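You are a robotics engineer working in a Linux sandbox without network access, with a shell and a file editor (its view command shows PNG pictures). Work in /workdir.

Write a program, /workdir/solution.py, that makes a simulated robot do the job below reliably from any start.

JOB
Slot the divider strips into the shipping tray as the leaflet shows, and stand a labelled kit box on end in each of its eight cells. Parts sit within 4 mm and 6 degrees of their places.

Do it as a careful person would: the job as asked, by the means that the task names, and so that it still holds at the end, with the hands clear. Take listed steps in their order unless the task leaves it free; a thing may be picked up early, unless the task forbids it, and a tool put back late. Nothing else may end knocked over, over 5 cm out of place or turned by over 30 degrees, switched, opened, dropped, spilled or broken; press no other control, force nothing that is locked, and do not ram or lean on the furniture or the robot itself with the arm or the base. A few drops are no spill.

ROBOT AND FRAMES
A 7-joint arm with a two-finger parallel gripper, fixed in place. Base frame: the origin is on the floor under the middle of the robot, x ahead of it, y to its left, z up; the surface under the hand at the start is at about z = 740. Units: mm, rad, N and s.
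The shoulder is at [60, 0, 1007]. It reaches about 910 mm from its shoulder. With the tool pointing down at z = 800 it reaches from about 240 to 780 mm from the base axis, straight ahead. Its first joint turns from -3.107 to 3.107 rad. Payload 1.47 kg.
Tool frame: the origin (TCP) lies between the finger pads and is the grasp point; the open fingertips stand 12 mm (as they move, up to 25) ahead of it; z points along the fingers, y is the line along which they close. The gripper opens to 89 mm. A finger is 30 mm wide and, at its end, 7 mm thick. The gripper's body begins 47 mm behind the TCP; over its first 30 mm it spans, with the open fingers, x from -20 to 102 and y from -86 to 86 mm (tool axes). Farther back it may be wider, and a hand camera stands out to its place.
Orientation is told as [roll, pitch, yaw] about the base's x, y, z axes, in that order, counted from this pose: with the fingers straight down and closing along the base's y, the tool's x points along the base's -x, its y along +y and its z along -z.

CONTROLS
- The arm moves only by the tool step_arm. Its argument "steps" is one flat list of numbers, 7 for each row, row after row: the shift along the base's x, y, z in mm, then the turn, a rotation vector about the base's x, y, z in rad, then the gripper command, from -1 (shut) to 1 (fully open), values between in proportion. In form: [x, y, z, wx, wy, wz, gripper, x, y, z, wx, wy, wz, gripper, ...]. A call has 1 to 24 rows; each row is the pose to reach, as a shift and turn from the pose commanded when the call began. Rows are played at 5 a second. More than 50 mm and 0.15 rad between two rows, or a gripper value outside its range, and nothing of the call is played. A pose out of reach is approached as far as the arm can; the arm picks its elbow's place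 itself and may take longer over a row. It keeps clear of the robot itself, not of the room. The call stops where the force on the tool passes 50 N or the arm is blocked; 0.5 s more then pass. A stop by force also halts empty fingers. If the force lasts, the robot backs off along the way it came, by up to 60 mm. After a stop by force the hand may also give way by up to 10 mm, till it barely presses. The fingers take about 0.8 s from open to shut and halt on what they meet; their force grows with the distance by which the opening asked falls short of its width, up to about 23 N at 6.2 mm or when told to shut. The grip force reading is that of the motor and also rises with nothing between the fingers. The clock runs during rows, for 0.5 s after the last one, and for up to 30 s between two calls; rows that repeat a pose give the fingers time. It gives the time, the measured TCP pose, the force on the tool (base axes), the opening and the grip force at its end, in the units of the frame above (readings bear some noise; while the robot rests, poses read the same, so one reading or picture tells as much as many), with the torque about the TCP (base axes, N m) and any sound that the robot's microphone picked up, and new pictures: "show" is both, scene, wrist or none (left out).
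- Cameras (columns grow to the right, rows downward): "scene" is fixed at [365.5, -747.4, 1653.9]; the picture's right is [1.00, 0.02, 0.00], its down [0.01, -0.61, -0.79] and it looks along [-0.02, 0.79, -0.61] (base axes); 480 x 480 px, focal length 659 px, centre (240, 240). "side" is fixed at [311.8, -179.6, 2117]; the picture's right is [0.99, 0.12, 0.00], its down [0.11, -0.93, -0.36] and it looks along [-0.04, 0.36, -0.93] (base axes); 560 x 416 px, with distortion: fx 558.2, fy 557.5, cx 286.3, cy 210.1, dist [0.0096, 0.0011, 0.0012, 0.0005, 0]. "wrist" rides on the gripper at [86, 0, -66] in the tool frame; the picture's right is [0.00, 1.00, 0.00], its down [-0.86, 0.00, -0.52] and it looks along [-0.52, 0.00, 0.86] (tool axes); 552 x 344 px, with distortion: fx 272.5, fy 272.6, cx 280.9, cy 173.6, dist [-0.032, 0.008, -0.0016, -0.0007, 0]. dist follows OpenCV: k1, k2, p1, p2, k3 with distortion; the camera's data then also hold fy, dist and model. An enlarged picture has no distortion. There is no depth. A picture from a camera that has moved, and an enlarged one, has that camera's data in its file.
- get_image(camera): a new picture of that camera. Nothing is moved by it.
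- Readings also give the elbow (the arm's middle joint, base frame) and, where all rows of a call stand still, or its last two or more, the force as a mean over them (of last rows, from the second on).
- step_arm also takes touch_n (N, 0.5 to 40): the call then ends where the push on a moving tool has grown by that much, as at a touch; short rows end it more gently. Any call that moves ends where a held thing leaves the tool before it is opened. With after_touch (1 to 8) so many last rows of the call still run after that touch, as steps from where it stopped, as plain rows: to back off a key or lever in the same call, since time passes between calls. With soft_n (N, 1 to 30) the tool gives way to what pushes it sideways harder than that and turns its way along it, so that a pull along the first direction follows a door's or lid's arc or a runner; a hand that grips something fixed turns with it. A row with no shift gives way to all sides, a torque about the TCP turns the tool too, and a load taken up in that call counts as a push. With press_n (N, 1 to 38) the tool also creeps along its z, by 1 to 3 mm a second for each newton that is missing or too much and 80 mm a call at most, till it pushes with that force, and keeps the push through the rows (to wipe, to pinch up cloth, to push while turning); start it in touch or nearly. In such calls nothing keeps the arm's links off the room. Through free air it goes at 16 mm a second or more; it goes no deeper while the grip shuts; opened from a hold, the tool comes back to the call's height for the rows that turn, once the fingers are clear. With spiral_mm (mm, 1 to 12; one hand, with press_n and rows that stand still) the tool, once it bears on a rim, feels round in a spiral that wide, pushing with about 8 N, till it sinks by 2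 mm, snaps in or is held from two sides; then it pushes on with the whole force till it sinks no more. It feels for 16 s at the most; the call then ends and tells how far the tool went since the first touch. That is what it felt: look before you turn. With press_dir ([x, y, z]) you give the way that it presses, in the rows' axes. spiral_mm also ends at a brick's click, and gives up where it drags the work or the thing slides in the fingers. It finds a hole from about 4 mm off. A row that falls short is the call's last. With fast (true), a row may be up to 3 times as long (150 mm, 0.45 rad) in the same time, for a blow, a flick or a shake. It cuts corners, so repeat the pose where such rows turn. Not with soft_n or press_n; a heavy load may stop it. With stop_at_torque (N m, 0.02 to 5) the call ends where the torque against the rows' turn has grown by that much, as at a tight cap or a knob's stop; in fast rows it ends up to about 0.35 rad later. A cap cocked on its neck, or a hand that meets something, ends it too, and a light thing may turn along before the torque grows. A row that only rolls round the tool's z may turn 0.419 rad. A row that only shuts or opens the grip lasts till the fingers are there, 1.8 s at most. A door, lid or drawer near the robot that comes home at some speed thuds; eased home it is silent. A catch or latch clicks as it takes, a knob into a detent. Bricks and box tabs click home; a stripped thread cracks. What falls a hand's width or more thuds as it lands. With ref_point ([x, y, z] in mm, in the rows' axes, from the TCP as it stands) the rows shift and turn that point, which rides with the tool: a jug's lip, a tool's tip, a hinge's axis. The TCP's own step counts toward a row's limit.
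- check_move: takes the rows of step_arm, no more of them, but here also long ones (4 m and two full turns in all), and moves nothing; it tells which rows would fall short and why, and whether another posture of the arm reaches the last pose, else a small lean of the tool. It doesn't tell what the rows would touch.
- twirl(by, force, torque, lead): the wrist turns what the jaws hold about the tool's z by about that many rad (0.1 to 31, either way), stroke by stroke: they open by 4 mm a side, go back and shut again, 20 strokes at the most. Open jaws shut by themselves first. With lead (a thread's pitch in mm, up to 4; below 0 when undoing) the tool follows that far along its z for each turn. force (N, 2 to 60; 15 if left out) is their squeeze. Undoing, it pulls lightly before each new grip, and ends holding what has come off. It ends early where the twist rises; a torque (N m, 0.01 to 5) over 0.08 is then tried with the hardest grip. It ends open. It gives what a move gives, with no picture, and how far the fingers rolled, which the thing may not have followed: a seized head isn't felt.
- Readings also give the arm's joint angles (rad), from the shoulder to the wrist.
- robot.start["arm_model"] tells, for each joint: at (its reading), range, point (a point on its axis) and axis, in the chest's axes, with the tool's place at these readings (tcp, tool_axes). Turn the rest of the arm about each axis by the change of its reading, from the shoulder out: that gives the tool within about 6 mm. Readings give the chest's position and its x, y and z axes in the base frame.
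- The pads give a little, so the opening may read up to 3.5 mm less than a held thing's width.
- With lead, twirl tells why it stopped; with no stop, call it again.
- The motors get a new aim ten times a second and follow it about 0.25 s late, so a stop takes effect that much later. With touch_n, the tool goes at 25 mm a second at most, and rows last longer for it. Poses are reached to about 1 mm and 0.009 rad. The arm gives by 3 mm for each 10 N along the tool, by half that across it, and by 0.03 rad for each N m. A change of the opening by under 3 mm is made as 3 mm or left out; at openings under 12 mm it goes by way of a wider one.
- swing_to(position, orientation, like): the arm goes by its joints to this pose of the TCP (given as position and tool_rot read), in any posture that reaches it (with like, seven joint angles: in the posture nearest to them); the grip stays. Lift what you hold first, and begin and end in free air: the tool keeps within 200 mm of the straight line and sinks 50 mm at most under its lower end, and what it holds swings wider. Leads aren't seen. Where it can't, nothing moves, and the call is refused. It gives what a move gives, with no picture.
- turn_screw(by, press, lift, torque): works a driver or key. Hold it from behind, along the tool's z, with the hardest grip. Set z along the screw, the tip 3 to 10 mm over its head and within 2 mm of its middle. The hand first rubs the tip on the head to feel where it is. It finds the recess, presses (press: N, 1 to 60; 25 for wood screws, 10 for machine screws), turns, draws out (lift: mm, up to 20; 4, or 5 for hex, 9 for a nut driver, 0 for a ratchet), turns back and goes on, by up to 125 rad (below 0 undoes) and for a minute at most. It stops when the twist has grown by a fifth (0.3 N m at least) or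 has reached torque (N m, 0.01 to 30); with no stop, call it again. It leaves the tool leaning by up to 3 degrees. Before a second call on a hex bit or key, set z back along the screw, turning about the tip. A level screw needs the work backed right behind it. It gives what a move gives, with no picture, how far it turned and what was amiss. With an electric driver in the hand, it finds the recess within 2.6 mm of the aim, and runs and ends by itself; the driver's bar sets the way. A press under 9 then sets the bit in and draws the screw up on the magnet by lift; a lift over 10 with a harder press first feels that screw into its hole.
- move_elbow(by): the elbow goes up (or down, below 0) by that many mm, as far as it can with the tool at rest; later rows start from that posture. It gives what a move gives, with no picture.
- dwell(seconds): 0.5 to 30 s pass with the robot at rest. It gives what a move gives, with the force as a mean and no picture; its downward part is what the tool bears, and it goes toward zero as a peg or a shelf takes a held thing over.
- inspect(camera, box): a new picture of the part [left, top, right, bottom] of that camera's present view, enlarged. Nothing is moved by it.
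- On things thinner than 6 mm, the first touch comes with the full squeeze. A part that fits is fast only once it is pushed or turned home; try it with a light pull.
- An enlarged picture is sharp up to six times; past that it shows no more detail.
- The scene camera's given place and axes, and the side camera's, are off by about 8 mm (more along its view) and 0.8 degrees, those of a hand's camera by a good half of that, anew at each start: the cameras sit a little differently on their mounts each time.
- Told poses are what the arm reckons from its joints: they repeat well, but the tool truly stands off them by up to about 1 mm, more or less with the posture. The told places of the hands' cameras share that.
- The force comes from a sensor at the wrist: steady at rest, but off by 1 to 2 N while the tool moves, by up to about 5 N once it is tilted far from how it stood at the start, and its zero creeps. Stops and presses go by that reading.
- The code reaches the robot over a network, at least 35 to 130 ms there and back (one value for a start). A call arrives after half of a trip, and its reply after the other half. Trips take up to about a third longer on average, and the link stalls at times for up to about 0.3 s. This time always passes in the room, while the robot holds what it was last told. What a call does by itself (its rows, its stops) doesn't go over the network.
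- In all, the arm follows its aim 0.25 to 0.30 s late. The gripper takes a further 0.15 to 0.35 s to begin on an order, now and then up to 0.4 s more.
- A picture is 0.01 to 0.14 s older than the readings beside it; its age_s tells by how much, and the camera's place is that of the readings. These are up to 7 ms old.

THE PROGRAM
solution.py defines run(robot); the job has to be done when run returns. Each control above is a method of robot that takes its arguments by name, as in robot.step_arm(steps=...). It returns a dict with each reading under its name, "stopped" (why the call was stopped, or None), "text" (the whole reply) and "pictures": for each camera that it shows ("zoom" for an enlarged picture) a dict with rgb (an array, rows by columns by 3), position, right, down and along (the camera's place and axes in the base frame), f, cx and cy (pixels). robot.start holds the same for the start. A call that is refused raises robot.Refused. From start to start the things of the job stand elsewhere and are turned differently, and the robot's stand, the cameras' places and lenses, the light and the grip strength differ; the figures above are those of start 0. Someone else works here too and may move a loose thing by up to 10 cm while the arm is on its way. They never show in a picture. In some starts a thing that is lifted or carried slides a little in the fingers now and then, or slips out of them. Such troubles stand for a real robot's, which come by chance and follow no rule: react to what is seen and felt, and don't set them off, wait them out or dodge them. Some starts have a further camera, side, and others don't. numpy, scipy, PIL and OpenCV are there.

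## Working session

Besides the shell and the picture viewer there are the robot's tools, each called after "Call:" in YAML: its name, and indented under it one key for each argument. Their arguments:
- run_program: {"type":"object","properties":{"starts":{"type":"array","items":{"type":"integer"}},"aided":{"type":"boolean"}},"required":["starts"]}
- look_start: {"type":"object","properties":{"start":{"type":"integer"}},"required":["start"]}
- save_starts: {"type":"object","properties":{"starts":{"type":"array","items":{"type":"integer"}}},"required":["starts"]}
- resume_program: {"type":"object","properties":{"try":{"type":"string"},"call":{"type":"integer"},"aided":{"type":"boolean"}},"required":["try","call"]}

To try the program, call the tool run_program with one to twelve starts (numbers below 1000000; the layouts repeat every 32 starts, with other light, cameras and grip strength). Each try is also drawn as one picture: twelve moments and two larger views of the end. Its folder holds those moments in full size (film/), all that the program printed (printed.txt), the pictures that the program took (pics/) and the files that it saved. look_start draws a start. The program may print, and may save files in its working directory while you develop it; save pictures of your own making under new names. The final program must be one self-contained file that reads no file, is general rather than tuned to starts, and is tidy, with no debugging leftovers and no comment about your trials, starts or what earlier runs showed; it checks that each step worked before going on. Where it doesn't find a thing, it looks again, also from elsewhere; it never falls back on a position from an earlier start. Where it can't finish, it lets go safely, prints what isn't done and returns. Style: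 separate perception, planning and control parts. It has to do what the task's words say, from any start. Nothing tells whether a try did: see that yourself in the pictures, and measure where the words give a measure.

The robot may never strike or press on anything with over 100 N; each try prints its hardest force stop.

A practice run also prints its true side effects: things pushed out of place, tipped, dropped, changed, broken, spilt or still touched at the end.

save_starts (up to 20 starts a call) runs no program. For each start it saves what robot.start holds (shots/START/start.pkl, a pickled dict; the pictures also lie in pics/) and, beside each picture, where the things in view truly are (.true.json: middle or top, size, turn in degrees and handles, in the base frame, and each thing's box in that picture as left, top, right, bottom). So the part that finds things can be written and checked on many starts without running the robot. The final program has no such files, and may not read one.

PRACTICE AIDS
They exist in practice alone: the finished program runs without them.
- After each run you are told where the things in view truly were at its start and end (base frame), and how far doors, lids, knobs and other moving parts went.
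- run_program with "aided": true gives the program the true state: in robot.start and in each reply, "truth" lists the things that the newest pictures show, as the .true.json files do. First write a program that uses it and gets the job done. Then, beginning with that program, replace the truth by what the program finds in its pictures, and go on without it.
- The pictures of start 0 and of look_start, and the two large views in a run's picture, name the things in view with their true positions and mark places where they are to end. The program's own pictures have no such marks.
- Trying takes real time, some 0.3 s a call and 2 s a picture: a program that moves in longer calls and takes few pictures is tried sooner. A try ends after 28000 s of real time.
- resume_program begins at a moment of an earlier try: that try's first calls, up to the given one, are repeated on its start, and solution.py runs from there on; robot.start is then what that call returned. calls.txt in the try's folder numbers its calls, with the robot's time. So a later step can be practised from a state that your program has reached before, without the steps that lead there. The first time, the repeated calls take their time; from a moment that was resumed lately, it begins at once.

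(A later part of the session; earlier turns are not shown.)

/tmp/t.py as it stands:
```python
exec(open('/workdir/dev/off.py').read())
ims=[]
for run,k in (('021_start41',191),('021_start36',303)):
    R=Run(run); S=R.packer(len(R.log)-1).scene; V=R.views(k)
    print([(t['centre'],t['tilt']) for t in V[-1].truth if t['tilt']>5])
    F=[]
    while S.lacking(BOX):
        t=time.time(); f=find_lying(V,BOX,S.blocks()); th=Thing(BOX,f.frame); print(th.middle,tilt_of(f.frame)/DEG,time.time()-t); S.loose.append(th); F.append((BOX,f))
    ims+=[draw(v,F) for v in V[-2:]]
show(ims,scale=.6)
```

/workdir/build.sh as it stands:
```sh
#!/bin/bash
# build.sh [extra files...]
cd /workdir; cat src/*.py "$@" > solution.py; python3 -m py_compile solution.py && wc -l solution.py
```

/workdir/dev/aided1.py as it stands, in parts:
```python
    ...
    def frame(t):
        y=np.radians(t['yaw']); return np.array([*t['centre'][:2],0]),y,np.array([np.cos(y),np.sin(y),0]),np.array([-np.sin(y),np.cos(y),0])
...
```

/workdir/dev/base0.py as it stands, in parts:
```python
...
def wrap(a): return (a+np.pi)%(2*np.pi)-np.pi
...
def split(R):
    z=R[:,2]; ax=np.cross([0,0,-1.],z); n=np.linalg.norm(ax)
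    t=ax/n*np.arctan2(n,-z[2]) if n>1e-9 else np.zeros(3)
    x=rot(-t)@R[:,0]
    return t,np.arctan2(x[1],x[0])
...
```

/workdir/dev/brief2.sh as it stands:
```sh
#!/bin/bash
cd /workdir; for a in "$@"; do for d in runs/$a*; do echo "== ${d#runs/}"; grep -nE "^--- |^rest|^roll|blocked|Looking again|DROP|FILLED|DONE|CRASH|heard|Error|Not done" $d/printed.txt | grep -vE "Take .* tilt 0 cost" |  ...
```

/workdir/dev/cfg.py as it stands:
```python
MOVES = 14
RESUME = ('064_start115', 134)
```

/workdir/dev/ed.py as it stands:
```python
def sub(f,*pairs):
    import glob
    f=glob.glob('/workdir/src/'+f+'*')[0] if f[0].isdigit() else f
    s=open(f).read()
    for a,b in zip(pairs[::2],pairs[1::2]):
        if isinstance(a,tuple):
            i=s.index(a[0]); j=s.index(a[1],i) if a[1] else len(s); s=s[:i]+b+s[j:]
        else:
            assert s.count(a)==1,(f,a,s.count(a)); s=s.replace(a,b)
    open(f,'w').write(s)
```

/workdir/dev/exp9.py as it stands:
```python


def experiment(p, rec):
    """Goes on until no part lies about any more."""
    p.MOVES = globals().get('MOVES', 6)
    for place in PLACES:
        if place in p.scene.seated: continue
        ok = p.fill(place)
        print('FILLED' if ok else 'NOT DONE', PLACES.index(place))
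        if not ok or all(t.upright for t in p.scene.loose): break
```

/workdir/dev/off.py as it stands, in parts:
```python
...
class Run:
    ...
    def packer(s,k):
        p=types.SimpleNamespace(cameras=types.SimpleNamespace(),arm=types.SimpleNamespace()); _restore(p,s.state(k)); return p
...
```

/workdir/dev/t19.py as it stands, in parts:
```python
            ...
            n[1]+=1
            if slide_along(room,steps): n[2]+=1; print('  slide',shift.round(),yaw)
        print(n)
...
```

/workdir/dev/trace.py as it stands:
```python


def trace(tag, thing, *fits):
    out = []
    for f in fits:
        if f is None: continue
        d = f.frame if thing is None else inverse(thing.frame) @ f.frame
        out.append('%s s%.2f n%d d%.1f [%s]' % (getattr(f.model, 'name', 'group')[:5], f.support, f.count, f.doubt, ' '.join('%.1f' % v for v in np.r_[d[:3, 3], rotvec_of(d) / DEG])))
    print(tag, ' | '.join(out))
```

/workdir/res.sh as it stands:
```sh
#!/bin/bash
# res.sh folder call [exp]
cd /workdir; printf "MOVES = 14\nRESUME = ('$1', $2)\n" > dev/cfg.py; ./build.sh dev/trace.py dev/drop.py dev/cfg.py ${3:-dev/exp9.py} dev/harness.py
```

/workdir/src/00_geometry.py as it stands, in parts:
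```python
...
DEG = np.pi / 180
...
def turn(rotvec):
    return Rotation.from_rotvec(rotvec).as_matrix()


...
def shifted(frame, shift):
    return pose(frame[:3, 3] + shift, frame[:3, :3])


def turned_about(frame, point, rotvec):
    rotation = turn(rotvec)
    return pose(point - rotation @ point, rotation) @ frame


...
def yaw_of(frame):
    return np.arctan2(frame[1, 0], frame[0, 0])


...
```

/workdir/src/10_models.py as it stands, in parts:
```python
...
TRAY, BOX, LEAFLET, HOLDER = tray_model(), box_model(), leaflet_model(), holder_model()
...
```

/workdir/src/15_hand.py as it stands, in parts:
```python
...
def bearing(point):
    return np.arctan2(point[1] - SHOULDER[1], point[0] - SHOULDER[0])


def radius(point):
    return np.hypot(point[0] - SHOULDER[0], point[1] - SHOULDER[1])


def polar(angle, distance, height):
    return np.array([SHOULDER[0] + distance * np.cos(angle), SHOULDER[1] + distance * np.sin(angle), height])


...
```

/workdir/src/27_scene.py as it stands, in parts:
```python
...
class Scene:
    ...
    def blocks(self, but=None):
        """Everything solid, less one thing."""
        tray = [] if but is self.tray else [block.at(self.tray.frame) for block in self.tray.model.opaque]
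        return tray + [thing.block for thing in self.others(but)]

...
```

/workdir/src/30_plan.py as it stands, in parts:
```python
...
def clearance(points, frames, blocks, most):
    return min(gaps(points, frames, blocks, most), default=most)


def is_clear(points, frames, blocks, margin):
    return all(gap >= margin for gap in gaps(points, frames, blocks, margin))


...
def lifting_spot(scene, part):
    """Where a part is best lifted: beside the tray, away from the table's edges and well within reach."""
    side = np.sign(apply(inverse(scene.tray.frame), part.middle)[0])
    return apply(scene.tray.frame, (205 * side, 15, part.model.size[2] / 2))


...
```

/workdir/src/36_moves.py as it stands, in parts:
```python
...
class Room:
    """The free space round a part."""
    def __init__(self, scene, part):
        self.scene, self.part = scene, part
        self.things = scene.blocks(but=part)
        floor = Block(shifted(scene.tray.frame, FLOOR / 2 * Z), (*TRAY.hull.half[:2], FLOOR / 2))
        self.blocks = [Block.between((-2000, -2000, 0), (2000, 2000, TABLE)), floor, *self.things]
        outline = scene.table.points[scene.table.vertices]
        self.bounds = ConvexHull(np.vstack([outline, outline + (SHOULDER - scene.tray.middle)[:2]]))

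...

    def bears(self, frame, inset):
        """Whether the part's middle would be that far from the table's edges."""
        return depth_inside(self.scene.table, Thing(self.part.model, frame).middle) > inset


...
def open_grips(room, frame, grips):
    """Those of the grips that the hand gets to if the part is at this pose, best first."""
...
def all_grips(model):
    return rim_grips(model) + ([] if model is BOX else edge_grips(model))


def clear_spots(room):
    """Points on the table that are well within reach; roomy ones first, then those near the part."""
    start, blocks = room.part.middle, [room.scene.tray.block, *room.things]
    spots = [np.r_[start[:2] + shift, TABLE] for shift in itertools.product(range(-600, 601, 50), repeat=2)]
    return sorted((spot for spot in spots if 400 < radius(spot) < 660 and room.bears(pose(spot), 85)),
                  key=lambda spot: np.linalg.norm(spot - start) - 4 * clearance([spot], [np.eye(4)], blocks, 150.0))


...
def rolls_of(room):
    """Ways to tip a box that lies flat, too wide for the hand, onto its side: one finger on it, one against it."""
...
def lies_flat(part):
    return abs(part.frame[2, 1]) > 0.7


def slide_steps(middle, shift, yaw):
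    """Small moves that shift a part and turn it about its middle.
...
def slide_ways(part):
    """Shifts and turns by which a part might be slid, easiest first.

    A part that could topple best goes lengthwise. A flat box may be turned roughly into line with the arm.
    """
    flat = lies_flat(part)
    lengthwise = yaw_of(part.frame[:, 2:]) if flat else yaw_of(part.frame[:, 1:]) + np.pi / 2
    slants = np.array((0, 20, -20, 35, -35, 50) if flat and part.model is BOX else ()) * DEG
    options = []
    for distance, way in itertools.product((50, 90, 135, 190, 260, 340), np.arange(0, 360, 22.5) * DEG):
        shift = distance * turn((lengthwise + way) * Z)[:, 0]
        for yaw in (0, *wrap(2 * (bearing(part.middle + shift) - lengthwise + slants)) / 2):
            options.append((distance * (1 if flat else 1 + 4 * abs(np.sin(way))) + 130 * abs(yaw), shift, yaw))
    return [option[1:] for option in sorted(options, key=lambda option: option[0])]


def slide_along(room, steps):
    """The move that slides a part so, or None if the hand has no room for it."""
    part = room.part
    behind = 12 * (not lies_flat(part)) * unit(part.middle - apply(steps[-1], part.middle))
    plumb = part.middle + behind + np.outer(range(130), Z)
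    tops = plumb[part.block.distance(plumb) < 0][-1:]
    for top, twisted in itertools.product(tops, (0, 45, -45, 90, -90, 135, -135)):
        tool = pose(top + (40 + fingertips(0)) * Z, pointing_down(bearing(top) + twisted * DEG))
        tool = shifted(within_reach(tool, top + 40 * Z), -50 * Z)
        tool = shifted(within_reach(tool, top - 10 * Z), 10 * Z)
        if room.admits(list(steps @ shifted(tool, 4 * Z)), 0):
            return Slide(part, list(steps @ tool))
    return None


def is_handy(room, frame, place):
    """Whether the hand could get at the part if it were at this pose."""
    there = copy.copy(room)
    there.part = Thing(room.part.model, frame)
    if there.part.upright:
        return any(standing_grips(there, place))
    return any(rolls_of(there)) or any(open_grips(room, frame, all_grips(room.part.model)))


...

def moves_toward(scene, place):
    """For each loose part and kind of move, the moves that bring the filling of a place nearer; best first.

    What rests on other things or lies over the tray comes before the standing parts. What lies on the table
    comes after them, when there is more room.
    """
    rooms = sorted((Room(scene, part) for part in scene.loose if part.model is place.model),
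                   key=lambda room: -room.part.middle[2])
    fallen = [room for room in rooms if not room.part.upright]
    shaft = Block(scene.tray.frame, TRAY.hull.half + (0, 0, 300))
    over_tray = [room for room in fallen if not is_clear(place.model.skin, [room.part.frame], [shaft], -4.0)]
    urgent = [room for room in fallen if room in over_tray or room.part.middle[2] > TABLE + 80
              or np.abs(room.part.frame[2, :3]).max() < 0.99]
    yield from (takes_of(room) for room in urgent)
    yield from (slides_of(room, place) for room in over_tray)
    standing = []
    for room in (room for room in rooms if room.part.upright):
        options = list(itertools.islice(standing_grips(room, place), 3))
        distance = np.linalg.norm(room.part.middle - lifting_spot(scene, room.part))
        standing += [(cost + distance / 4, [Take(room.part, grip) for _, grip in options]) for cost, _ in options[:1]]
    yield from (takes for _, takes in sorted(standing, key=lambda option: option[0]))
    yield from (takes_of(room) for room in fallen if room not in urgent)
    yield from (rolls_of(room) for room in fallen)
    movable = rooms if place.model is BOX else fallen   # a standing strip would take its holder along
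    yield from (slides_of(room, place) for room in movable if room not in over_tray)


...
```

```bash
cd /workdir && cp -r src keep/src_067; dev/brief2.sh 067; grep -B12 -m1 "Looking again" runs/067_start142/printed.txt | cut -c1-170;  tail -8 runs/067_start142/printed.txt | cut -c1-170; python3 dev/t13.py 067_start142; python3 dev/t19.py 067_start142
```

```text
== 067_start134
451:DONE
== 067_start138
271:Looking again: the kit box or a part near it isn't where it was.
294:Looking again: the kit box or a part near it isn't where it was.
457:rest [330.12 580.53 740.  ] tilt 0 lean 7 
499:DONE
== 067_start139
429:rest [316.14 603.61 740.  ] tilt 0 lean 20 
469:DONE
== 067_start140
314:  #294 t495 [462.5, 473.9, 1058.1] heard: thud
315:Looking again: the arm stopped in row 10: the held thing left the tool; the commanded pose is now the measured one.
440:--- place 11 Take [365.51 654.4  789.02] tilt 90 cost 49 open 64.0 depth None lean 0 
446:rest [376.37 558.6  789.  ] tilt 90 lean 1 
454:--- place 11 Take [317.25 603.23 789.  ] tilt 90 cost 42 open 64.0 depth None lean 15 
461:rest [316.93 603.13 740.  ] tilt 0 lean 75 
471:Looking again: the kit box wasn't seen where it was put down.
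532:DONE
== 067_start141
448:DONE
== 067_start142
367:Looking again: the arm stopped in row 6: the held thing left the tool; the commanded pose is now the measured one.
463:--- place 11 Slide [ 50.23 463.85 761.28] tilt 90 
498:Looking again: no kit box is there to be taken.
522:Looking again: no kit box is there to be taken.
525:NOT DONE
== 067_start143
429:DONE
== 067_start144
187:Looking again: the arm stopped in row 6: the held thing left the tool; the commanded pose is now the measured one.
426:rest [254.16 537.66 740.  ] tilt 0 lean 7 
472:rest [337.81 592.15 740.  ] tilt 0 lean 10 
512:DONE
== 067_start145
361:rest [305.01 593.02 740.  ] tilt 0 lean 9 
405:DONE
== 067_start146
411:DONE
== 067_start147
436:DONE
--- place 9 Take [ 47.16 463.35 815.  ] tilt 0 cost 0 open 58.0 depth None lean 0 
  #336 t529 [45.9, 462.8, 951.5] [-0.002, 0.003, 2.283] [-0.4, 0.2, -0.2] 70.4 
confirm kit b s0.67 n178 d0.2 [0.5 -0.3 0.0 0.0 0.0 0.2]
gone? kit b s0.96 n291 d0.2 [-0.8 0.8 0.0 0.0 0.0 0.4]
  #338 t531 [47.7, 463.5, 922.4] [-0.002, 0.002, 2.274] [-0.5, 0.5, -0.6] 58.4 
  #339 t533 [47.3, 462.6, 880.8] [0.007, 0.0, 2.29] [-0.5, 0.8, 0.0] 58.4 
confirm kit b s0.85 n188 d0.5 [0.1 0.2 0.6 0.2 0.1 0.1]
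  #341 t535 [47.5, 462.8, 881.9] [0.009, 0.0, 2.291] [-0.2, 0.7, -0.4] 42.0 
  #342 t537 [47.3, 463.0, 893.6] [0.009, 0.0, 2.291] [-0.1, 0.3, -2.0] 42.0 
hold kit b s0.84 n434 d0.3 [-0.7 -0.3 0.1 0.0 -0.1 0.2] | kit b s0.84 n434 d0.3 [-0.7 -0.3 0.1 0.0 -0.1 0.2]
  #345 t540 [228.5, 465.0, 893.7] [0.007, 0.0, 2.285] [-0.2, 0.3, -2.0] 42.0 
  #346 t542 [227.8, 464.5, 1006.2] [0.002, -0.004, 2.285] [0.1, 0.4, -0.5] 20.4 row 6: the held thing left the tool; the commande
Looking again: the arm stopped in row 6: the held thing left the tool; the commanded pose is now the measured one.
fixture strip s0.99 n504 d0.2 [545.7 119.0 740.0 0.0 0.0 -40.2]
stock [('kit b', 52.0, 514.0, 90), ('leafl', 567.0, 435.0, 0), ('strip', 546.0, 119.0, 0)] 
Looking again: no kit box is there to be taken.
  #510 t903 [598.0, -153.2, 1109.7] [0.0, 0.005, -1.819] [-0.2, 0.0, 0.0] 88.8 
  #511 t905 [374.2, 322.5, 1109.9] [-0.002, 0.002, -0.773] [0.4, -0.1, -0.1] 88.8 
NOT DONE
cpu 193.94508235 MB 440
                                                                                                                                                                          
067_start142 FAIL 20s
[ 52. 514. 761.] tray frame [-366.  -71.   21.] 90 clear 50
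grips 0 0.2927262783050537
rests 318 0
rests 40 0
rests 40 0
  slide [-50.   2.   0.] 0
  slide [ 17. -47.   0.] 0
  slide [ 34. -37.   0.] 0
  slide [ 45. -21.   0.] 0
  slide [50. -2.  0.] 0
  slide [47. 17.  0.] 0
  slide [37. 34.  0.] 0
  slide [21. 45.  0.] 0
  slide [ 2. 50.  0.] 0
  slide [-17.  47.   0.] 0
  slide [-34.  37.   0.] 0
  slide [-45.  21.   0.] 0
  slide [ 61. -66.   0.] 0
  slide [ 82. -38.   0.] 0
  slide [90. -3.  0.] 0
  slide [84. 31.  0.] 0
  slide [66. 61.  0.] 0
  slide [38. 82.  0.] 0
  slide [ 3. 90.  0.] 0
  slide [-31.  84.   0.] 0
  slide [-61.  66.   0.] 0
  slide [-50.   2.   0.] -0.5487818695795403
  slide [-45.  21.   0.] -0.5610860269031699
  slide [-34.  37.   0.] -0.5845526759880427
  slide [-17.  47.   0.] -0.6154631086960606
  slide [ 2. 50.  0.] -0.6498508316815038
  slide [ 92. -99.   0.] 0
  slide [123. -56.   0.] 0
  slide [135.  -5.   0.] 0
  slide [127.  47.   0.] 0
  slide [99. 92.  0.] 0
  slide [ 56. 123.   0.] 0
  slide [  5. 135.   0.] 0
  slide [-47. 127.   0.] 0
  slide [ 17. -47.   0.] -0.6808398378966244
  slide [21. 45.  0.] -0.6836956979683669
  slide [37. 34.  0.] -0.7129834466180477
  slide [ 34. -37.   0.] -0.7151811639037121
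  slide [47. 17.  0.] -0.7337858225362034
  slide [ 45. -21.   0.] -0.7365452879450288
  slide [50. -2.  0.] -0.7425193170908532
  slide [-50.   2.   0.] -0.8105812573786897
  slide [-45.  21.   0.] -0.8228854147023192
  slide [-34.  37.   0.] -0.8463520637871922
  slide [-61.  66.   0.] -0.5418992661093935
  slide [-17.  47.   0.] -0.87726249649521
  slide [-31.  84.   0.] -0.5951037114463616
  slide [ 2. 50.  0.] -0.9116502194806533
  slide [50. -2.  0.] 0.9155434723037601
  slide [ 45. -21.   0.] 0.9215175014495842
  slide [47. 17.  0.] 0.9242769668584097
  slide [ 17. -47.   0.] -0.9426392256957739
  slide [ 34. -37.   0.] 0.9428816254909007
  slide [37. 34.  0.] 0.9450793427765651
  slide [21. 45.  0.] -0.9454950857675164
  slide [ 3. 90.  0.] -0.6530484268925493
  slide [21. 45.  0.] 0.9743670914262461
  slide [37. 34.  0.] -0.9747828344171972
  slide [ 34. -37.   0.] -0.9769805517028616
  slide [ 17. -47.   0.] 0.9772229514979887
  slide [47. 17.  0.] -0.9955852103353529
  slide [ 45. -21.   0.] -0.9983446757441783
  slide [50. -2.  0.] -1.0043187048900026
  slide [ 2. 50.  0.] 1.008211957713109
  slide [38. 82.  0.] -0.7102608276389969
  slide [-17.  47.   0.] 1.0425996806985527
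  slide [66. 61.  0.] -0.7612125091846013
  slide [-50.   2.   0.] -1.072380645177839
  slide [-34.  37.   0.] 1.07351011340657
  slide [190.  -7.   0.] 0
  slide [178.  66.   0.] 0
  slide [139. 129.   0.] 0
  slide [ 79. 173.   0.] 0
  slide [  7. 190.   0.] 0
  slide [-45.  21.   0.] -1.0846848025014686
  slide [ 61. -66.   0.] -0.7790059213805766
  slide [-45.  21.   0.] 1.096976762491443
  slide [84. 31.  0.] -0.7999413080237555
  slide [-34.  37.   0.] -1.1081514515863415
  slide [-50.   2.   0.] 1.109280919815073
  slide [ 82. -38.   0.] -0.8144683861794889
  slide [90. -3.  0.] -0.8198979131935723
  slide [-17.  47.   0.] -1.1390618842943594
  slide [90. -3.  0.] 0.8381648762010405
  slide [ 82. -38.   0.] 0.8435944032151239
  slide [-31.  84.   0.] -0.8569030992455111
  slide [84. 31.  0.] 0.8581214813708575
  slide [ 2. 50.  0.] -1.1734496072798026
  slide [50. -2.  0.] 1.1773428601029092
  slide [ 45. -21.   0.] 1.1833168892487338
  slide [47. 17.  0.] 1.1860763546575592
  slide [ 61. -66.   0.] 0.8790568680140365
  slide [ 17. -47.   0.] -1.2044386134949232
  slide [66. 61.  0.] 0.8968502802100118
  slide [ 34. -37.   0.] 1.2046810132900503
  slide [37. 34.  0.] 1.2068787305757147
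  slide [21. 45.  0.] -1.2072944735666657
  slide [ 3. 90.  0.] -0.9148478146916987
  slide [-47. 127.   0.] -0.5751028748315109
  slide [21. 45.  0.] 1.2361664792253952
  slide [37. 34.  0.] -1.2365822222163465
  slide [ 34. -37.   0.] -1.238779939502011
  slide [ 17. -47.   0.] 1.2390223392971382
  slide [38. 82.  0.] 0.9478019617556162
  slide [47. 17.  0.] -1.2573845981345022
  slide [ 45. -21.   0.] -1.2601440635433276
  slide [50. -2.  0.] -1.266118092689152
  slide [ 2. 50.  0.] 1.2700113455122586
  slide [38. 82.  0.] -0.9720602154381464
  slide [-17.  47.   0.] 1.3043990684977018
  slide [  5. 135.   0.] -0.6561748321687461
  slide [ 3. 90.  0.] 1.005014362502064
  slide [66. 61.  0.] -1.0230118969837507
  slide [-34.  37.   0.] 1.3353095012057197
  slide [ 61. -66.   0.] -1.040805309179726
  slide [-45.  21.   0.] 1.3587761502905926
  slide [84. 31.  0.] -1.061740695822905
  slide [-31.  84.   0.] 1.0629590779482516
  slide [-50.   2.   0.] 1.3710803076142222
  slide [ 82. -38.   0.] -1.0762677739786384
  slide [90. -3.  0.] -1.0816973009927218
  slide [ 56. 123.   0.] -0.7364505273729066
  slide [123. -56.   0.] 0.7516749564585843
  slide [135.  -5.   0.] 0.7528710979010054
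  slide [90. -3.  0.] 1.09996426400019
  slide [ 82. -38.   0.] 1.1053937910142735
  slide [-50.   2.   0.] -1.421446495576705
  slide [-61.  66.   0.] 1.1161635232852198
  slide [-31.  84.   0.] -1.1187024870446605
  slide [84. 31.  0.] 1.119920869170007
  slide [-45.  21.   0.] -1.4337506529003345
  slide [127.  47.   0.] 0.7889570143162761
  slide [ 61. -66.   0.] 1.140856255813186
  slide [ 92. -99.   0.] 0.7979505894733965
  slide [-34.  37.   0.] -1.4572173019852075
  slide [99. 92.  0.] -0.8098126428978721
  slide [66. 61.  0.] 1.1586496680091614
  slide [ 3. 90.  0.] -1.176647202490848
  slide [-17.  47.   0.] -1.4881277346932253
  slide [-47. 127.   0.] -0.8369022626306604
  slide [99. 92.  0.] 0.8482501464967411
  slide [ 92. -99.   0.] -0.8601121999212168
  slide [38. 82.  0.] 1.2096013495547657
  slide [ 2. 50.  0.] -1.5225154576786686
  slide [127.  47.   0.] -0.869105775078337
  slide [50. -2.  0.] 1.5264087105017752
  slide [ 45. -21.   0.] 1.5323827396475993
  slide [47. 17.  0.] 1.5351422050564247
  slide [38. 82.  0.] -1.2338596032372957
  slide [ 17. -47.   0.] -1.5535044638937892
  slide [ 34. -37.   0.] 1.5537468636889162
  slide [37. 34.  0.] 1.5559445809745807
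  slide [21. 45.  0.] -1.5563603239655317
  slide [135.  -5.   0.] -0.9051916914936079
  slide [123. -56.   0.] -0.9063878329360288
  slide [  5. 135.   0.] -0.9179742199678955
  slide [ 3. 90.  0.] 1.2668137503012131
  slide [ 56. 123.   0.] 0.9216122620217062
  slide [66. 61.  0.] -1.2848112847829
  slide [ 61. -66.   0.] -1.3026046969788754
  slide [244.  90.   0.] 0
  slide [191. 177.   0.] 0
  slide [84. 31.  0.] -1.3235400836220543
  slide [-31.  84.   0.] 1.3247584657474007
  slide [ 82. -38.   0.] -1.3380671617777877
  slide [90. -3.  0.] -1.3434966887918711
  slide [ 56. 123.   0.] -0.9982499151720561
  slide [  5. 135.   0.] 1.001887957225867
  slide [123. -56.   0.] 1.0134743442577339
  slide [135.  -5.   0.] 1.0146704857001545
  slide [-61.  66.   0.] 1.377962911084369
  slide [127.  47.   0.] 1.0507564021154256
  slide [173. -79.   0.] 0.6350662626758363
  slide [ 92. -99.   0.] 1.0597499772725456
  slide [99. 92.  0.] -1.0716120306970216
  slide [190.  -7.   0.] 0.6527168144103408
  slide [  7. 190.   0.] -0.6594534147885077
  slide [-47. 127.   0.] 1.0829599145631024
  slide [-47. 127.   0.] -1.0987016504298097
  slide [90. -3.  0.] 1.449030114399056
  slide [ 82. -38.   0.] 1.4544596414131394
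  slide [99. 92.  0.] 1.1100495342958903
  slide [-31.  84.   0.] -1.4677683374435264
  slide [ 92. -99.   0.] -1.1219115877203663
  slide [84. 31.  0.] 1.468986719568873
  slide [127.  47.   0.] -1.1309051628774864
  slide [178.  66.   0.] 0.7119483681679268
  slide [ 61. -66.   0.] 1.4899221062120516
  slide [66. 61.  0.] 1.5077155184080269
  slide [135.  -5.   0.] -1.1669910792927574
  slide [123. -56.   0.] -1.1681872207351782
  slide [ 3. 90.  0.] -1.525713052889714
  slide [  5. 135.   0.] -1.1797736077670449
  slide [ 56. 123.   0.] 1.1834116498208558
  slide [ 79. 173.   0.] -0.7641079400347747
  slide [38. 82.  0.] 1.5586671999536312
  slide [139. 129.   0.] 0.7959397446732215
  slide [ 56. 123.   0.] -1.2600493029712054
  slide [  5. 135.   0.] 1.2636873450250166
  slide [139. 129.   0.] -0.8621230447213916
  slide [ 79. 173.   0.] 0.8939548493598384
  slide [173. -79.   0.] 0.8968656504749859
  slide [99. 92.  0.] -1.333411418496171
  slide [190.  -7.   0.] 0.9145162022094899
  slide [  7. 190.   0.] -0.9212528025876572
  slide [-47. 127.   0.] 1.3447593023622515
  slide [123. -56.   0.] 1.3625401946565994
  slide [135.  -5.   0.] 1.3637363360990205
  slide [ 129. -139.    0.] 0.9460639050671142
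  slide [178.  66.   0.] -0.9461144212266864
  slide [ 92. -99.   0.] -1.3837109755195156
  slide [127.  47.   0.] -1.3927045506766358
  slide [178.  66.   0.] 0.973747755967076
  slide [127.  47.   0.] 1.3998222525142916
  slide [ 92. -99.   0.] 1.4088158276714116
  slide [  7. 190.   0.] 0.9986093746061053
  slide [190.  -7.   0.] -1.0053459749842726
  slide [135.  -5.   0.] -1.4287904670919067
  slide [123. -56.   0.] -1.4299866085343276
  slide [-47. 127.   0.] -1.4477675008286757
  slide [ 79. 173.   0.] -1.0259073278339241
  slide [99. 92.  0.] 1.4591153846947562
  slide [139. 129.   0.] 1.057739132472371
  slide [  5. 135.   0.] -1.5288394581659108
  slide [ 56. 123.   0.] 1.5324775002197217
  slide [139. 129.   0.] -1.123922432520541
  slide [319. 118.   0.] 0
  slide [ 79. 173.   0.] 1.1557542371589875
  slide [244.  90.   0.] 0.6253164280913497
  slide [  7. 190.   0.] -1.1830521903868065
  slide [178.  66.   0.] -1.207913809025836
  slide [  7. 190.   0.] 1.2604087624052545
  slide [190.  -7.   0.] 1.2635820526083559
  slide [190.  -7.   0.] -1.267145362783422
  slide [191. 177.   0.] 0.7388603294513167
  slide [ 79. 173.   0.] -1.2877067156330735
  slide [178.  66.   0.] 1.322813606365942
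  slide [139. 129.   0.] -1.3857218203196904
  slide [139. 129.   0.] 1.406804982871237
  slide [244.  90.   0.] 0.8871158158904993
  slide [191. 177.   0.] -0.9192024599432961
  slide [178.  66.   0.] -1.4697131968249852
  slide [ 79. 173.   0.] 1.504820087557854
  slide [190.  -7.   0.] -1.5289447505825713
  slide [  7. 190.   0.] -1.5321180407856725
  slide [191. 177.   0.] 1.0006597172504663
  slide [244.  90.   0.] -1.0327463613032632
  slide [319. 118.   0.] 0.5403703305575887
  slide [191. 177.   0.] -1.1810018477424455
  slide [244.  90.   0.] 1.2361816662893652
  slide [244.  90.   0.] -1.2945457491024126
  slide [191. 177.   0.] 1.3497255676493323
  slide [319. 118.   0.] 0.8021697183567382
  slide [191. 177.   0.] -1.442801235541595
  slide [244.  90.   0.] -1.556345136901562
  slide [319. 118.   0.] -1.1176924588370243
  slide [319. 118.   0.] -1.3794918466361736
[350, 295, 257]
```

View /workdir/runs/067_start142/film.png

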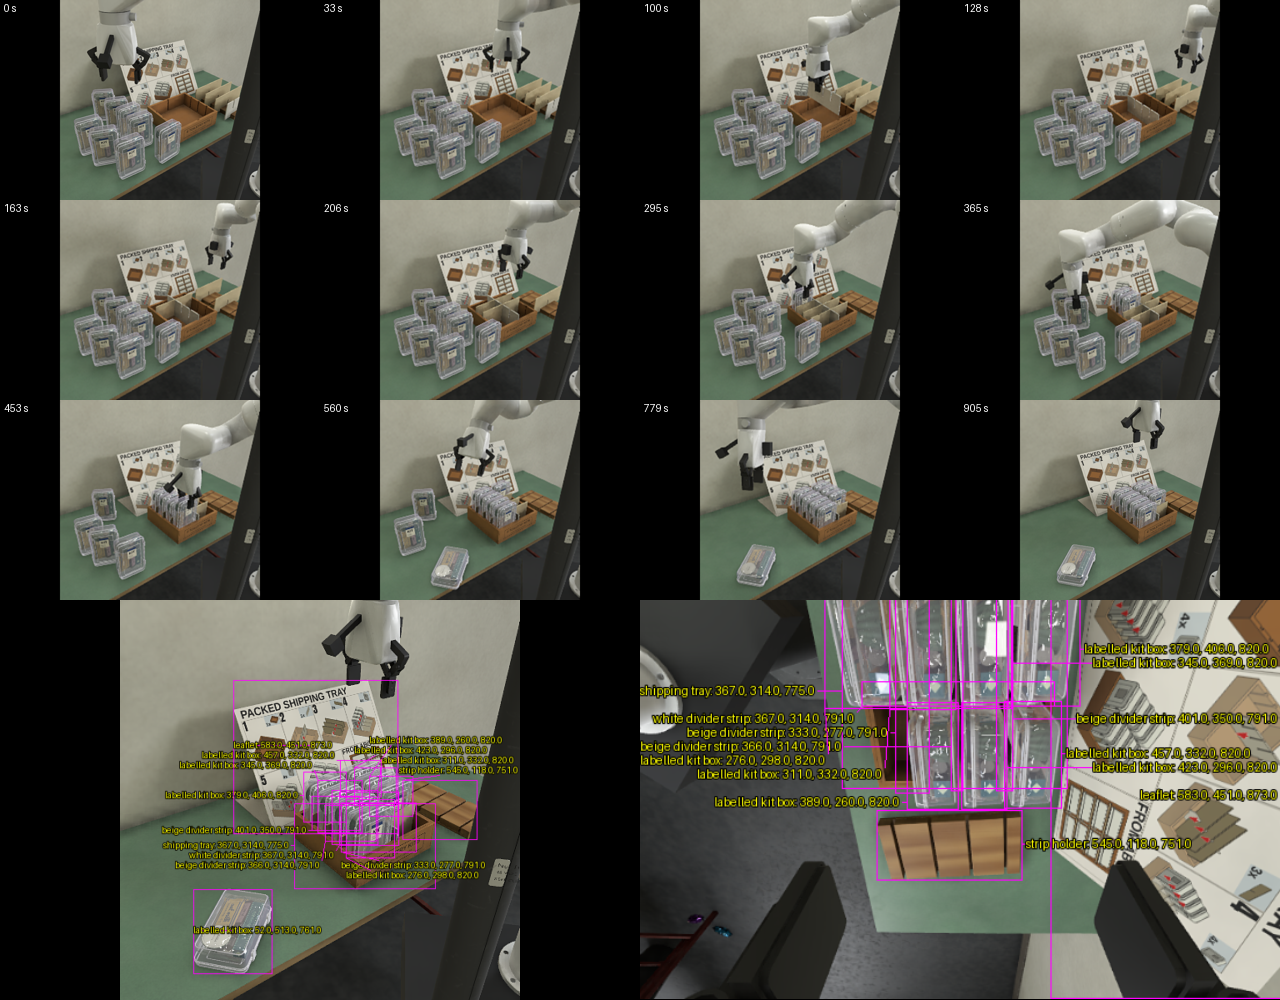

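```bash
cd /workdir && sed -i "s/if slide_along(room,steps): n\[2\]+=1; print('  slide',shift.round(),yaw)/n[2]+=bool(slide_along(room,steps))/" dev/t19.py; cat > dev/t24.py <<'E'
"""where a flat box could be rolled, per yaw relative to the bearing"""
exec(open('/workdir/dev/off.py').read())
d,_,k=sys.argv[1].partition(':'); R=Run(d); sc=R.packer(int(k or len(R.log)-1)).scene
part=[p for p in sc.loose if not p.upright][0]; room=Room(sc,part); f0=part.frame.copy(); m0=part.middle; L=yaw_of(f0[:,2:])
print(sc.table.points[sc.table.vertices].round().tolist())
for r in range(420,781,40):
    row=[]
    for b in range(100,50,-5):
        s=''
        for sl in (-35,-20,0,20,35,50):
            p=polar(b*DEG,r,m0[2]); part.frame=shifted(turned_about(f0,m0,(b*DEG+sl*DEG-L)*Z),p-m0)
            s+='#' if any(rolls_of(room)) else '.' if room.bears(part.frame,60) else ' '
        row.append(s)
    print(r,'|'.join(row))
E
python3 dev/t24.py 067_start142
```

```text
[[-172.0, 605.0], [598.0, -165.0], [608.0, -165.0], [648.0, -135.0], [828.0, 45.0], [988.0, 215.0], [258.0, 955.0], [238.0, 975.0], [218.0, 985.0], [208.0, 985.0]]
420       |      |   #  |      |......|......|......|......|......|......
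460       |      |......|......|......|......|......|......|......|......
500       |      |......|......|......|......|......|......|......|......
540       |......|......|......|......|......|......|......|......|......
580 ......|......|......|......|......|......|.....#|......|......|......
620 ......|......|......|......|......|......|.....#|......|......|......
660       |......|......|......|......|......|....#.|......|......|......
700       |      |......|......|......|......|......|......|......|......
740       |      |......|......|......|......|......|......|......|......
780       |      |      |......|......|......|......|......|      |      
```

View /workdir/viz/a.png

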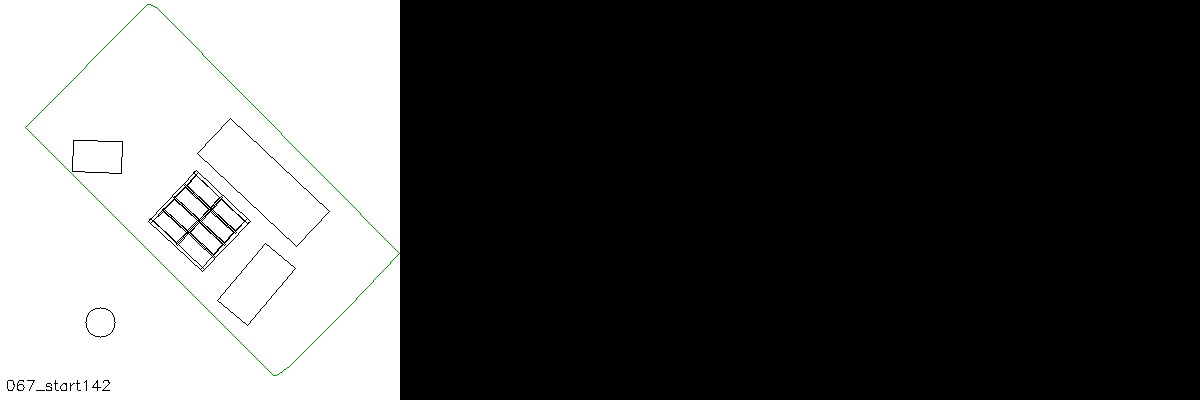

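```bash
cd /workdir && cat > dev/t25.py <<'E'
import pickle,glob,numpy as np,re
seen=set(); big=[]
for f in sorted(glob.glob('/workdir/runs/*/log.pkl')):
    try: L=pickle.load(open(f,'rb'))
    except Exception: continue
    for k,e in enumerate(L):
        r=e[2]
        if r.get('earlier') or 'joint angles' not in r or e[0]=='inspect': continue
        j=np.degrees(r['joint angles']).round()
        s=r.get('stopped') or ''
        if 'blocked' in s and j[0]>85: print(f.split('/')[3],k,j,np.round(r['elbow']),s[s.find('('):][:60])
        elif j[0]>104: big.append((j[0],f.split('/')[3],k,j.tolist(),np.round(r['elbow']).tolist()))
print(len(big))
for b in sorted(big)[::-1][:14]: print(b)
E
python3 dev/t25.py | cut -c1-170 | tail -42
```

```text
046_start98 872 [111.  58. -35.  72. -18.  62.  16.] [  -7.  264. 1128.] (arm near the robot's body); the commanded pose is now the m
046_start98 874 [110.  55. -31.  71. -21.  66.  18.] [  -4.  260. 1137.] (arm near the robot's body); the commanded pose is now the m
046_start98 912 [111.  60. -37.  72. -14.  60.  14.] [  -8.  267. 1119.] (hand on something outside); the commanded pose is now the m
046_start98 914 [111.  60. -37.  73. -14.  60.  14.] [  -8.  267. 1119.] (hand on something outside); the commanded pose is now the m
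046_start98 916 [111.  60. -37.  72. -14.  60.  14.] [  -8.  267. 1119.] (hand on something outside); the commanded pose is now the m
046_start98 918 [111.  60. -37.  72. -14.  60.  14.] [  -8.  267. 1119.] (hand on something outside); the commanded pose is now the m
046_start98 920 [111.  60. -37.  72. -14.  60.  14.] [  -8.  267. 1119.] (hand on something outside); the commanded pose is now the m
046_start98 922 [111.  60. -37.  72. -14.  60.  14.] [  -8.  267. 1119.] (hand on something outside); the commanded pose is now the m
046_start98 925 [109.  55. -28.  68. -22.  69.  18.] [  -5.  260. 1136.] (arm near the robot's body); the commanded pose is now the m
046_start98 927 [109.  55. -28.  68. -22.  70.  18.] [  -6.  260. 1137.] (arm near the robot's body); the commanded pose is now the m
046_start98 928 [109.  54. -28.  68. -23.  70.  18.] [  -5.  258. 1140.] (arm near the robot's body); the commanded pose is now the m
052_start96 529 [120.  28. -37. 149.  -3. -35. -66.] [   2.  166. 1248.] (hand on something outside); the commanded pose is now the m
052_start96 531 [114.  37. -26. 151.   9. -58. -71.] [  -6.  205. 1213.] (hand on something outside); the commanded pose is now the m
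055_start97 663 [108.  54.  -9.  76. -55.  80.  39.] [ -14.  256. 1139.] (arm near the robot's body); the commanded pose is now the m
055_start97 665 [108.  54.  -9.  76. -55.  80.  39.] [ -14.  256. 1139.] (arm near the robot's body); the commanded pose is now the m
055_start97 667 [108.  54.  -9.  76. -55.  80.  39.] [ -14.  256. 1139.] (arm near the robot's body); the commanded pose is now the m
055_start97 669 [108.  54.  -9.  76. -55.  80.  39.] [ -14.  256. 1139.] (arm near the robot's body); the commanded pose is now the m
055_start97 671 [108.  54.  -9.  76. -55.  80.  39.] [ -14.  256. 1140.] (arm near the robot's body); the commanded pose is now the m
055_start97 673 [108.  54.  -9.  76. -55.  80.  39.] [ -14.  256. 1139.] (arm near the robot's body); the commanded pose is now the m
055_start97 675 [108.  54.  -9.  76. -55.  80.  39.] [ -14.  256. 1140.] (arm near the robot's body); the commanded pose is now the m
055_start97 677 [108.  54.  -9.  76. -55.  80.  39.] [ -14.  256. 1140.] (arm near the robot's body); the commanded pose is now the m
059_start97 543 [109.  52. -21.  86. -53.  59.  36.] [  -5.  253. 1150.] (hand on something outside); the commanded pose is now the m
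059_start97 545 [109.  50. -19.  86. -54.  62.  36.] [  -6.  249. 1156.] (arm near the robot's body); the commanded pose is now the m
059_start97 547 [109.  50. -19.  86. -54.  62.  36.] [  -6.  249. 1156.] (arm near the robot's body); the commanded pose is now the m
059_start97 773 [116.  37. -41. 114. -55.  19.  21.] [  -0.  203. 1216.] (hand on something outside); the commanded pose is now the m
064_start112 645 [117.  36. -46. 120. -47.   8.   7.] [   2.  195. 1224.] (hand on something outside); the commanded pose is now the m
064_start112 647 [118.  35. -39. 120. -96.  26.  58.] [  -6.  192. 1225.] (hand on something outside); the commanded pose is now the m
144
(np.float64(175.0), '006_start2', 10, [175.0, -42.0, -92.0, 88.0, -25.0, 85.0, -72.0], [260.0, 36.0, 1225.0])
(np.float64(165.0), '006_start2', 8, [165.0, -35.0, -100.0, 86.0, -18.0, 83.0, -77.0], [242.0, 3.0, 1242.0])
(np.float64(145.0), '006_start2', 6, [145.0, -34.0, -101.0, 87.0, -17.0, 83.0, -78.0], [231.0, -58.0, 1243.0])
(np.float64(126.0), '006_start7', 14, [126.0, 15.0, -29.0, 86.0, 24.0, 85.0, -106.0], [9.0, 113.0, 1278.0])
(np.float64(126.0), '006_start2', 4, [126.0, -32.0, -104.0, 86.0, -14.0, 83.0, -80.0], [198.0, -104.0, 1249.0])
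(np.float64(122.0), '060_start107', 619, [122.0, 20.0, -28.0, 137.0, -89.0, 49.0, 61.0], [5.0, 136.0, 1266.0])
(np.float64(122.0), '006_start16', 14, [122.0, 15.0, -25.0, 86.0, 23.0, 85.0, -105.0], [14.0, 114.0, 1278.0])
(np.float64(120.0), '060_start107', 618, [120.0, 23.0, -29.0, 135.0, -92.0, 46.0, 63.0], [4.0, 150.0, 1258.0])
(np.float64(119.0), '060_start107', 620, [119.0, -0.0, -44.0, 93.0, -0.0, 87.0, -39.0], [74.0, 50.0, 1300.0])
(np.float64(119.0), '060_start107', 617, [119.0, 24.0, -30.0, 134.0, -92.0, 45.0, 63.0], [4.0, 154.0, 1256.0])
(np.float64(118.0), '046_start98', 743, [118.0, 30.0, -33.0, 95.0, -20.0, 57.0, 6.0], [-3.0, 178.0, 1237.0])
(np.float64(117.0), '063_start115', 672, [117.0, 27.0, -25.0, 127.0, -74.0, 53.0, 55.0], [-0.0, 166.0, 1247.0])
(np.float64(116.0), '063_start115', 671, [116.0, 29.0, -27.0, 126.0, -76.0, 50.0, 56.0], [2.0, 176.0, 1240.0])
(np.float64(116.0), '054_start96', 525, [116.0, 14.0, -22.0, 127.0, -18.0, 38.0, 1.0], [25.0, 113.0, 1280.0])
```

```bash
cd /workdir && sed -e 's/^part=\[p for/MAST_BEARING=135*DEG; part=[p for/' dev/t24.py > /tmp/t.py; python3 /tmp/t.py 067_start142 | tail -10
```

```text
420       |   #  |   #  |      |......|......|......|......|......|......
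460       |   #  |......|......|..#...|...##.|......|......|......|......
500   ##  |  ##  |......|......|...##.|..###.|......|......|......|......
540   #   |..#...|......|...##.|...##.|...##.|...##.|......|......|......
580 ......|..#...|....##|...###|...###|...###|...###|......|......|......
620 ......|......|....##|....##|....##|...###|...###|......|......|......
660       |......|....#.|....#.|....#.|....#.|...##.|......|......|......
700       |      |......|......|......|......|......|......|......|......
740       |      |......|......|......|......|......|......|......|......
780       |      |      |......|......|......|......|......|      |      
```

```bash
cd /workdir && sed -e 's/range(420,781,40)/range(540,721,20)/; s/range(100,50,-5)/range(80,62,-2)/; s/(-35,-20,0,20,35,50)/(20,28,35,43,50,57,65)/' dev/t24.py > /tmp/t.py; python3 /tmp/t.py 067_start142 | tail -10; sed -e 's/range(420,781,40)/range(420,661,20)/; s/range(100,50,-5)/range(98,82,-2)/; s/(-35,-20,0,20,35,50)/(-40,-30,-20,-10,0,10,20,30)/' dev/t24.py > /tmp/t.py; python3 /tmp/t.py 067_start142 | tail -13; grep -h -A5 "^--- .*Roll" runs/06[0-7]*/printed.txt | grep -c Roll;  grep -h "^roll" runs/06[0-7]*/printed.txt | cut -c1-100 | head -24
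```

```text
540 .......|.......|.......|.......|.......|.......|.......|.......|.......
560 .......|.......|.......|.......|.......|.......|.......|.......|.......
580 .......|.......|.......|.......|.......|....#..|....#..|.......|.......
600 .......|.......|.......|.......|....#..|...##..|...#...|.......|.......
620 .......|.......|.......|....#..|....#..|...##..|.......|.......|.......
640 .......|.......|.......|....#..|...##..|..###..|....#..|.......|.......
660 .......|.......|.......|.......|.......|.##....|..#....|.......|.......
680 .......|.......|.......|.......|.......|#......|.......|.......|.......
700 .......|.......|.......|.......|.......|.......|.......|.......|.......
720 .......|.......|.......|.......|.......|.......|.......|.......|.......
420         |        |        |        |      # |        |        |........
440         |        |        |       #|      ##|        |........|........
460         |        |        |       #|.......#|........|........|........
480         |        |        |........|........|........|........|........
500         |        |........|........|........|........|........|........
520         |........|........|........|......#.|........|........|........
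540 ........|........|........|........|........|........|........|........
560 ........|........|........|........|........|........|........|........
580 ........|........|........|........|........|........|........|........
600 ........|........|........|........|........|........|........|........
620 ........|........|........|........|........|........|........|........
640 ........|........|........|........|........|........|........|........
660 ........|........|........|........|........|........|........|........
6
roll 24 drift [ 2.81  2.48 -5.75] joints [ 66.  37.  -3.  94.  -8.  46. -11.] 
roll 45 drift [ 3.28  2.75 -4.81] joints [ 84.  37. -15.  98. -28.  45.  13.] 
roll 66 drift [ 1.83  2.78 -3.22] joints [100.  43. -24.  97. -44.  54.  32.] 
roll 80 drift [ 0.71  2.92 -1.37] joints [ 98.  48. -14.  92. -58.  69.  44.] 
roll 25 drift [ 4.33  2.68 -6.02] joints [ 69.  24.  -1. 118. -10.  33. -36.] 
roll 46 drift [ 3.46  3.26 -4.59] joints [ 94.  19. -22. 129. -49.  21.   5.] 
roll 66 drift [ 2.24  2.83 -2.56] joints [113.  20. -31. 133. -85.  33.  49.] 
roll 78 drift [ 1.02  2.27 -1.01] joints [119.  24. -30. 134. -92.  45.  63.] 
roll 24 drift [ 1.7   5.07 -5.47] joints [ 63.  21.   7. 120. -14.  43.  35.] 
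roll 45 drift [ 2.57  4.27 -4.32] joints [ 77.  30.   3. 104. -28.  67.  51.] 
roll 65 drift [ 1.9   3.41 -2.95] joints [ 88.  46.   0.  83. -34.  90.  56.] 
roll 79 drift [ 1.13  3.16 -1.6 ] joints [ 94.  61.  -3.  65. -37. 106.  54.] 
roll 25 drift [ 3.5   3.16 -5.92] joints [ 67.  26.  -2. 114. -10.  36. -27.] 
roll 46 drift [ 3.13  4.01 -4.61] joints [ 90.  22. -19. 123. -43.  28.  10.] 
roll 66 drift [ 2.41  3.64 -2.85] joints [108.  25. -27. 126. -71.  39.  44.] 
roll 78 drift [ 1.97  3.19 -1.47] joints [115.  30. -27. 125. -77.  50.  56.] 
roll 24 drift [-0.58  3.69 -5.16] joints [ 75.  30.   8. 105.   7.  44.  -8.] 
roll 45 drift [-0.03  4.03 -4.86] joints [ 59.  36.  16.  99.  23.  55. -27.] 
roll 66 drift [-1.18  3.74 -4.22] joints [ 47.  47.  21.  87.  32.  71. -38.] 
roll 79 drift [-0.76  3.52 -3.23] joints [ 53.  56.   7.  76.  48.  88. -46.] 
roll 25 drift [ 3.17  2.15 -5.35] joints [ 72.  37.  -3.  96.  -5.  40. -47.] 
roll 46 drift [ 2.63  3.43 -4.96] joints [ 96.  31. -25. 115. -29.  17. -18.] 
roll 57 drift [ 2.45  3.44 -3.54] joints [117.  36. -46. 120. -47.   8.   7.] 
roll 74 drift [ 4.67  5.89 -2.71] joints [118.  35. -39. 120. -96.  26.  58.] 
```

```bash
cd /workdir && python3 - <<'E'
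exec(open('/workdir/dev/ed.py').read())
sub('36', ("    slants = np.array((0, 20, -20, 35, -35, 50)", "    behind = 12 *"), '''    slants = np.array((0, 20, -20, 35, -35, 47) if flat and part.model is BOX else ()) * DEG
    options = []
    for distance in range(30, 400, 20) if len(slants) else (50, 90, 135, 190, 260, 340):
        for way in np.linspace(0, 2 * np.pi, max(distance // 3, 16) if len(slants) else 16, endpoint=False):
            shift = distance * turn((lengthwise + way) * Z)[:, 0]
            for yaw in (0, *wrap(2 * (bearing(part.middle + shift) - lengthwise + slants)) / 2):
                options.append((distance * (1 if flat else 1 + 4 * abs(np.sin(way))) + 130 * abs(yaw), shift, yaw))
    return [option[1:] for option in sorted(options, key=lambda option: option[0])]


def slide_along(room, shift, yaw):
    """The move that slides a part so, or None if the part or the hand has no room for it."""
    part = room.part
    steps = slide_steps(part.middle, shift, yaw)
    if not room.has_space(steps @ part.frame):
        return None
''', ("    return any(rolls_of(there)) or any(open_grips(", "def moves_toward"), '''    if there.part.model is BOX and lies_flat(there.part):
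        return any(rolls_of(there))
    return any(open_grips(room, frame, all_grips(room.part.model)))


def slides_of(room, place):
    """Ways to slide a part to where the hand gets at it: easily, or else barely, or else nearer to a roomy spot."""
    part, barely, nearer = room.part, [], []
    start, spot = part.middle, next(iter(clear_spots(room)), lifting_spot(room.scene, part))

    def handy_within(frame, leeway):
        return all(is_handy(room, shifted(frame, leeway * way), place) for way in (X, -X, Y, -Y))

    for shift, yaw in slide_ways(part):
        frame, end = shifted(turned_about(part.frame, start, yaw * Z), shift), start + shift
        if not room.bears(frame, 60) or not room.has_space([frame]):
            continue
        gain = max(np.linalg.norm(start - spot) - np.linalg.norm(end - spot), radius(start) - max(radius(end), 660))
        if not handy_within(frame, 4):
            nearer.append((round(gain), shift, yaw))
        elif not handy_within(frame, 12):
            barely.append((shift, yaw))
        else:
            yield from filter(None, [slide_along(room, shift, yaw)])
    nearer = [way for gain, *way in sorted(nearer, key=lambda option: -option[0]) if gain > 15]
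    yield from filter(None, (slide_along(room, *way) for way in barely + nearer))


''', '''    def bears(self, frame, inset):''', '''    def has_space(self, frames):
        """Whether the part would be clear of other things at these poses, or about as clear as it is now."""
        return is_clear(self.part.model.skin, frames, self.things, self.gap - 1.5)

    def bears(self, frame, inset):''', '''        self.things = scene.blocks(but=part)
''', '''        self.things = scene.blocks(but=part)
        self.gap = clearance(part.model.skin, [part.frame], self.things, 5.0)
''')
E
python3 -m cProfile -s cumtime dev/t13.py 067_start142 | grep -E "^067|rolls_of|admits|has_space|slide_ways|bears|clear_spots|takes_of|slides_of|__init__|is_clear|rolled" | head -14
```

```text
067_start142 S230 R T15>75 T0| 20s
        2    0.035    0.017   16.011    8.006 <string>:1676(slides_of)
     1638    0.224    0.000   15.061    0.009 <string>:1594(rolls_of)
     6467    0.065    0.000   12.693    0.002 <string>:1460(admits)
    18403    1.515    0.000   10.030    0.001 <string>:454(__init__)
    17364    0.025    0.000    5.792    0.000 <string>:1266(is_clear)
        4    0.000    0.000    1.660    0.415 <string>:1579(takes_of)
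       74    0.003    0.000    1.396    0.019 __init__.py:1(<module>)
     1878    0.003    0.000    0.504    0.000 <string>:1474(has_space)
    32020    0.089    0.000    0.419    0.000 <string>:1589(rolled)
    28/25    0.000    0.000    0.308    0.012 __init__.py:71(import_module)
      6/3    0.000    0.000    0.291    0.097 __init__.py:129(__getattr__)
        3    0.003    0.001    0.159    0.053 <string>:1509(clear_spots)
    10896    0.019    0.000    0.121    0.000 <string>:1478(bears)
```

```bash
cd /workdir && grep -B3 "Slide" runs/067_start142/printed.txt | cut -c1-80; grep -A1 "Slide" runs/067_start142/printed.txt | tail -1 | cut -c1-80; ./res.sh 067_start142 425
```

```text
  #441 t715 [341.4, 208.7, 1009.8] [0.004, -0.07, 2.388] [0.1, 0.5, -0.3] 88.8 
confirm tray s0.85 n533 d0.1 [0.1 -0.1 0.0 0.0 0.0 0.1]
at place kit b s0.73 n474 d0.4 [-0.5 0.3 0.3 0.0 -0.0 -0.3]
--- place 11 Slide [ 50.23 463.85 761.28] tilt 90 
  #444 t738 [49.6, 463.7, 846.4] [-0.002, -0.003, -1.544] [-0.2, 0.2, -0.3] 88.8
2454 solution.py
```

Call:
resume_program:
  try: "067_start142"
  call: 425
  aided: true

```text
start 142: the program ran to its end; ended at 1059 s after 173 calls; force stops 0; side effects: none; picture: runs/068_start142/film.png
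truly, at the start (base frame, mm): shipping tray middle [367.0, 314.0, 775.0], turned -44.0 degrees; white divider strip middle [486.0, 49.0, 789.0], turned -40.0 degrees; beige divider strip middle [525.0, 95.0, 789.0], turned -40.0 degrees; beige divider strip middle [564.0, 141.0, 789.0], turned -40.0 degrees; beige divider strip middle [602.0, 187.0, 789.0], turned -40.0 degrees; labelled kit box middle [141.0, 349.0, 815.0], turned -41.0 degrees; labelled kit box middle [183.0, 462.0, 815.0], turned -51.0 degrees; labelled kit box middle [232.0, 520.0, 815.0], turned -44.0 degrees; labelled kit box middle [274.0, 585.0, 815.0], turned -66.0 degrees; labelled kit box middle [47.0, 463.0, 815.0], turned -49.0 degrees; labelled kit box middle [79.0, 562.0, 815.0], turned -65.0 degrees; labelled kit box middle [124.0, 638.0, 815.0], turned -52.0 degrees; labelled kit box middle [329.0, 662.0, 815.0], turned -71.0 degrees
truly, at the end (base frame, mm): shipping tray middle [367.0, 314.0, 775.0], turned -43.0 degrees; white divider strip middle [368.0, 315.0, 791.0], turned 47.0 degrees; beige divider strip middle [333.0, 278.0, 791.0], turned -43.0 degrees; beige divider strip middle [401.0, 351.0, 791.0], turned -43.0 degrees; beige divider strip middle [367.0, 314.0, 791.0], turned -43.0 degrees; labelled kit box middle [276.0, 298.0, 820.0], turned -43.0 degrees; labelled kit box middle [379.0, 406.0, 820.0], turned -43.0 degrees; labelled kit box middle [345.0, 370.0, 820.0], turned -43.0 degrees; labelled kit box middle [311.0, 333.0, 820.0], turned -43.0 degrees; labelled kit box middle [355.0, 224.0, 820.0], turned -43.0 degrees; labelled kit box middle [457.0, 333.0, 820.0], turned -43.0 degrees; labelled kit box middle [423.0, 297.0, 820.0], turned -43.0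 degrees; labelled kit box middle [390.0, 258.0, 820.0], turned -44.0 degrees; strip holder middle [545.0, 118.0, 751.0], turned -40.0 degrees; leaflet middle [583.0, 451.0, 873.0], turned -43.0 degrees
```

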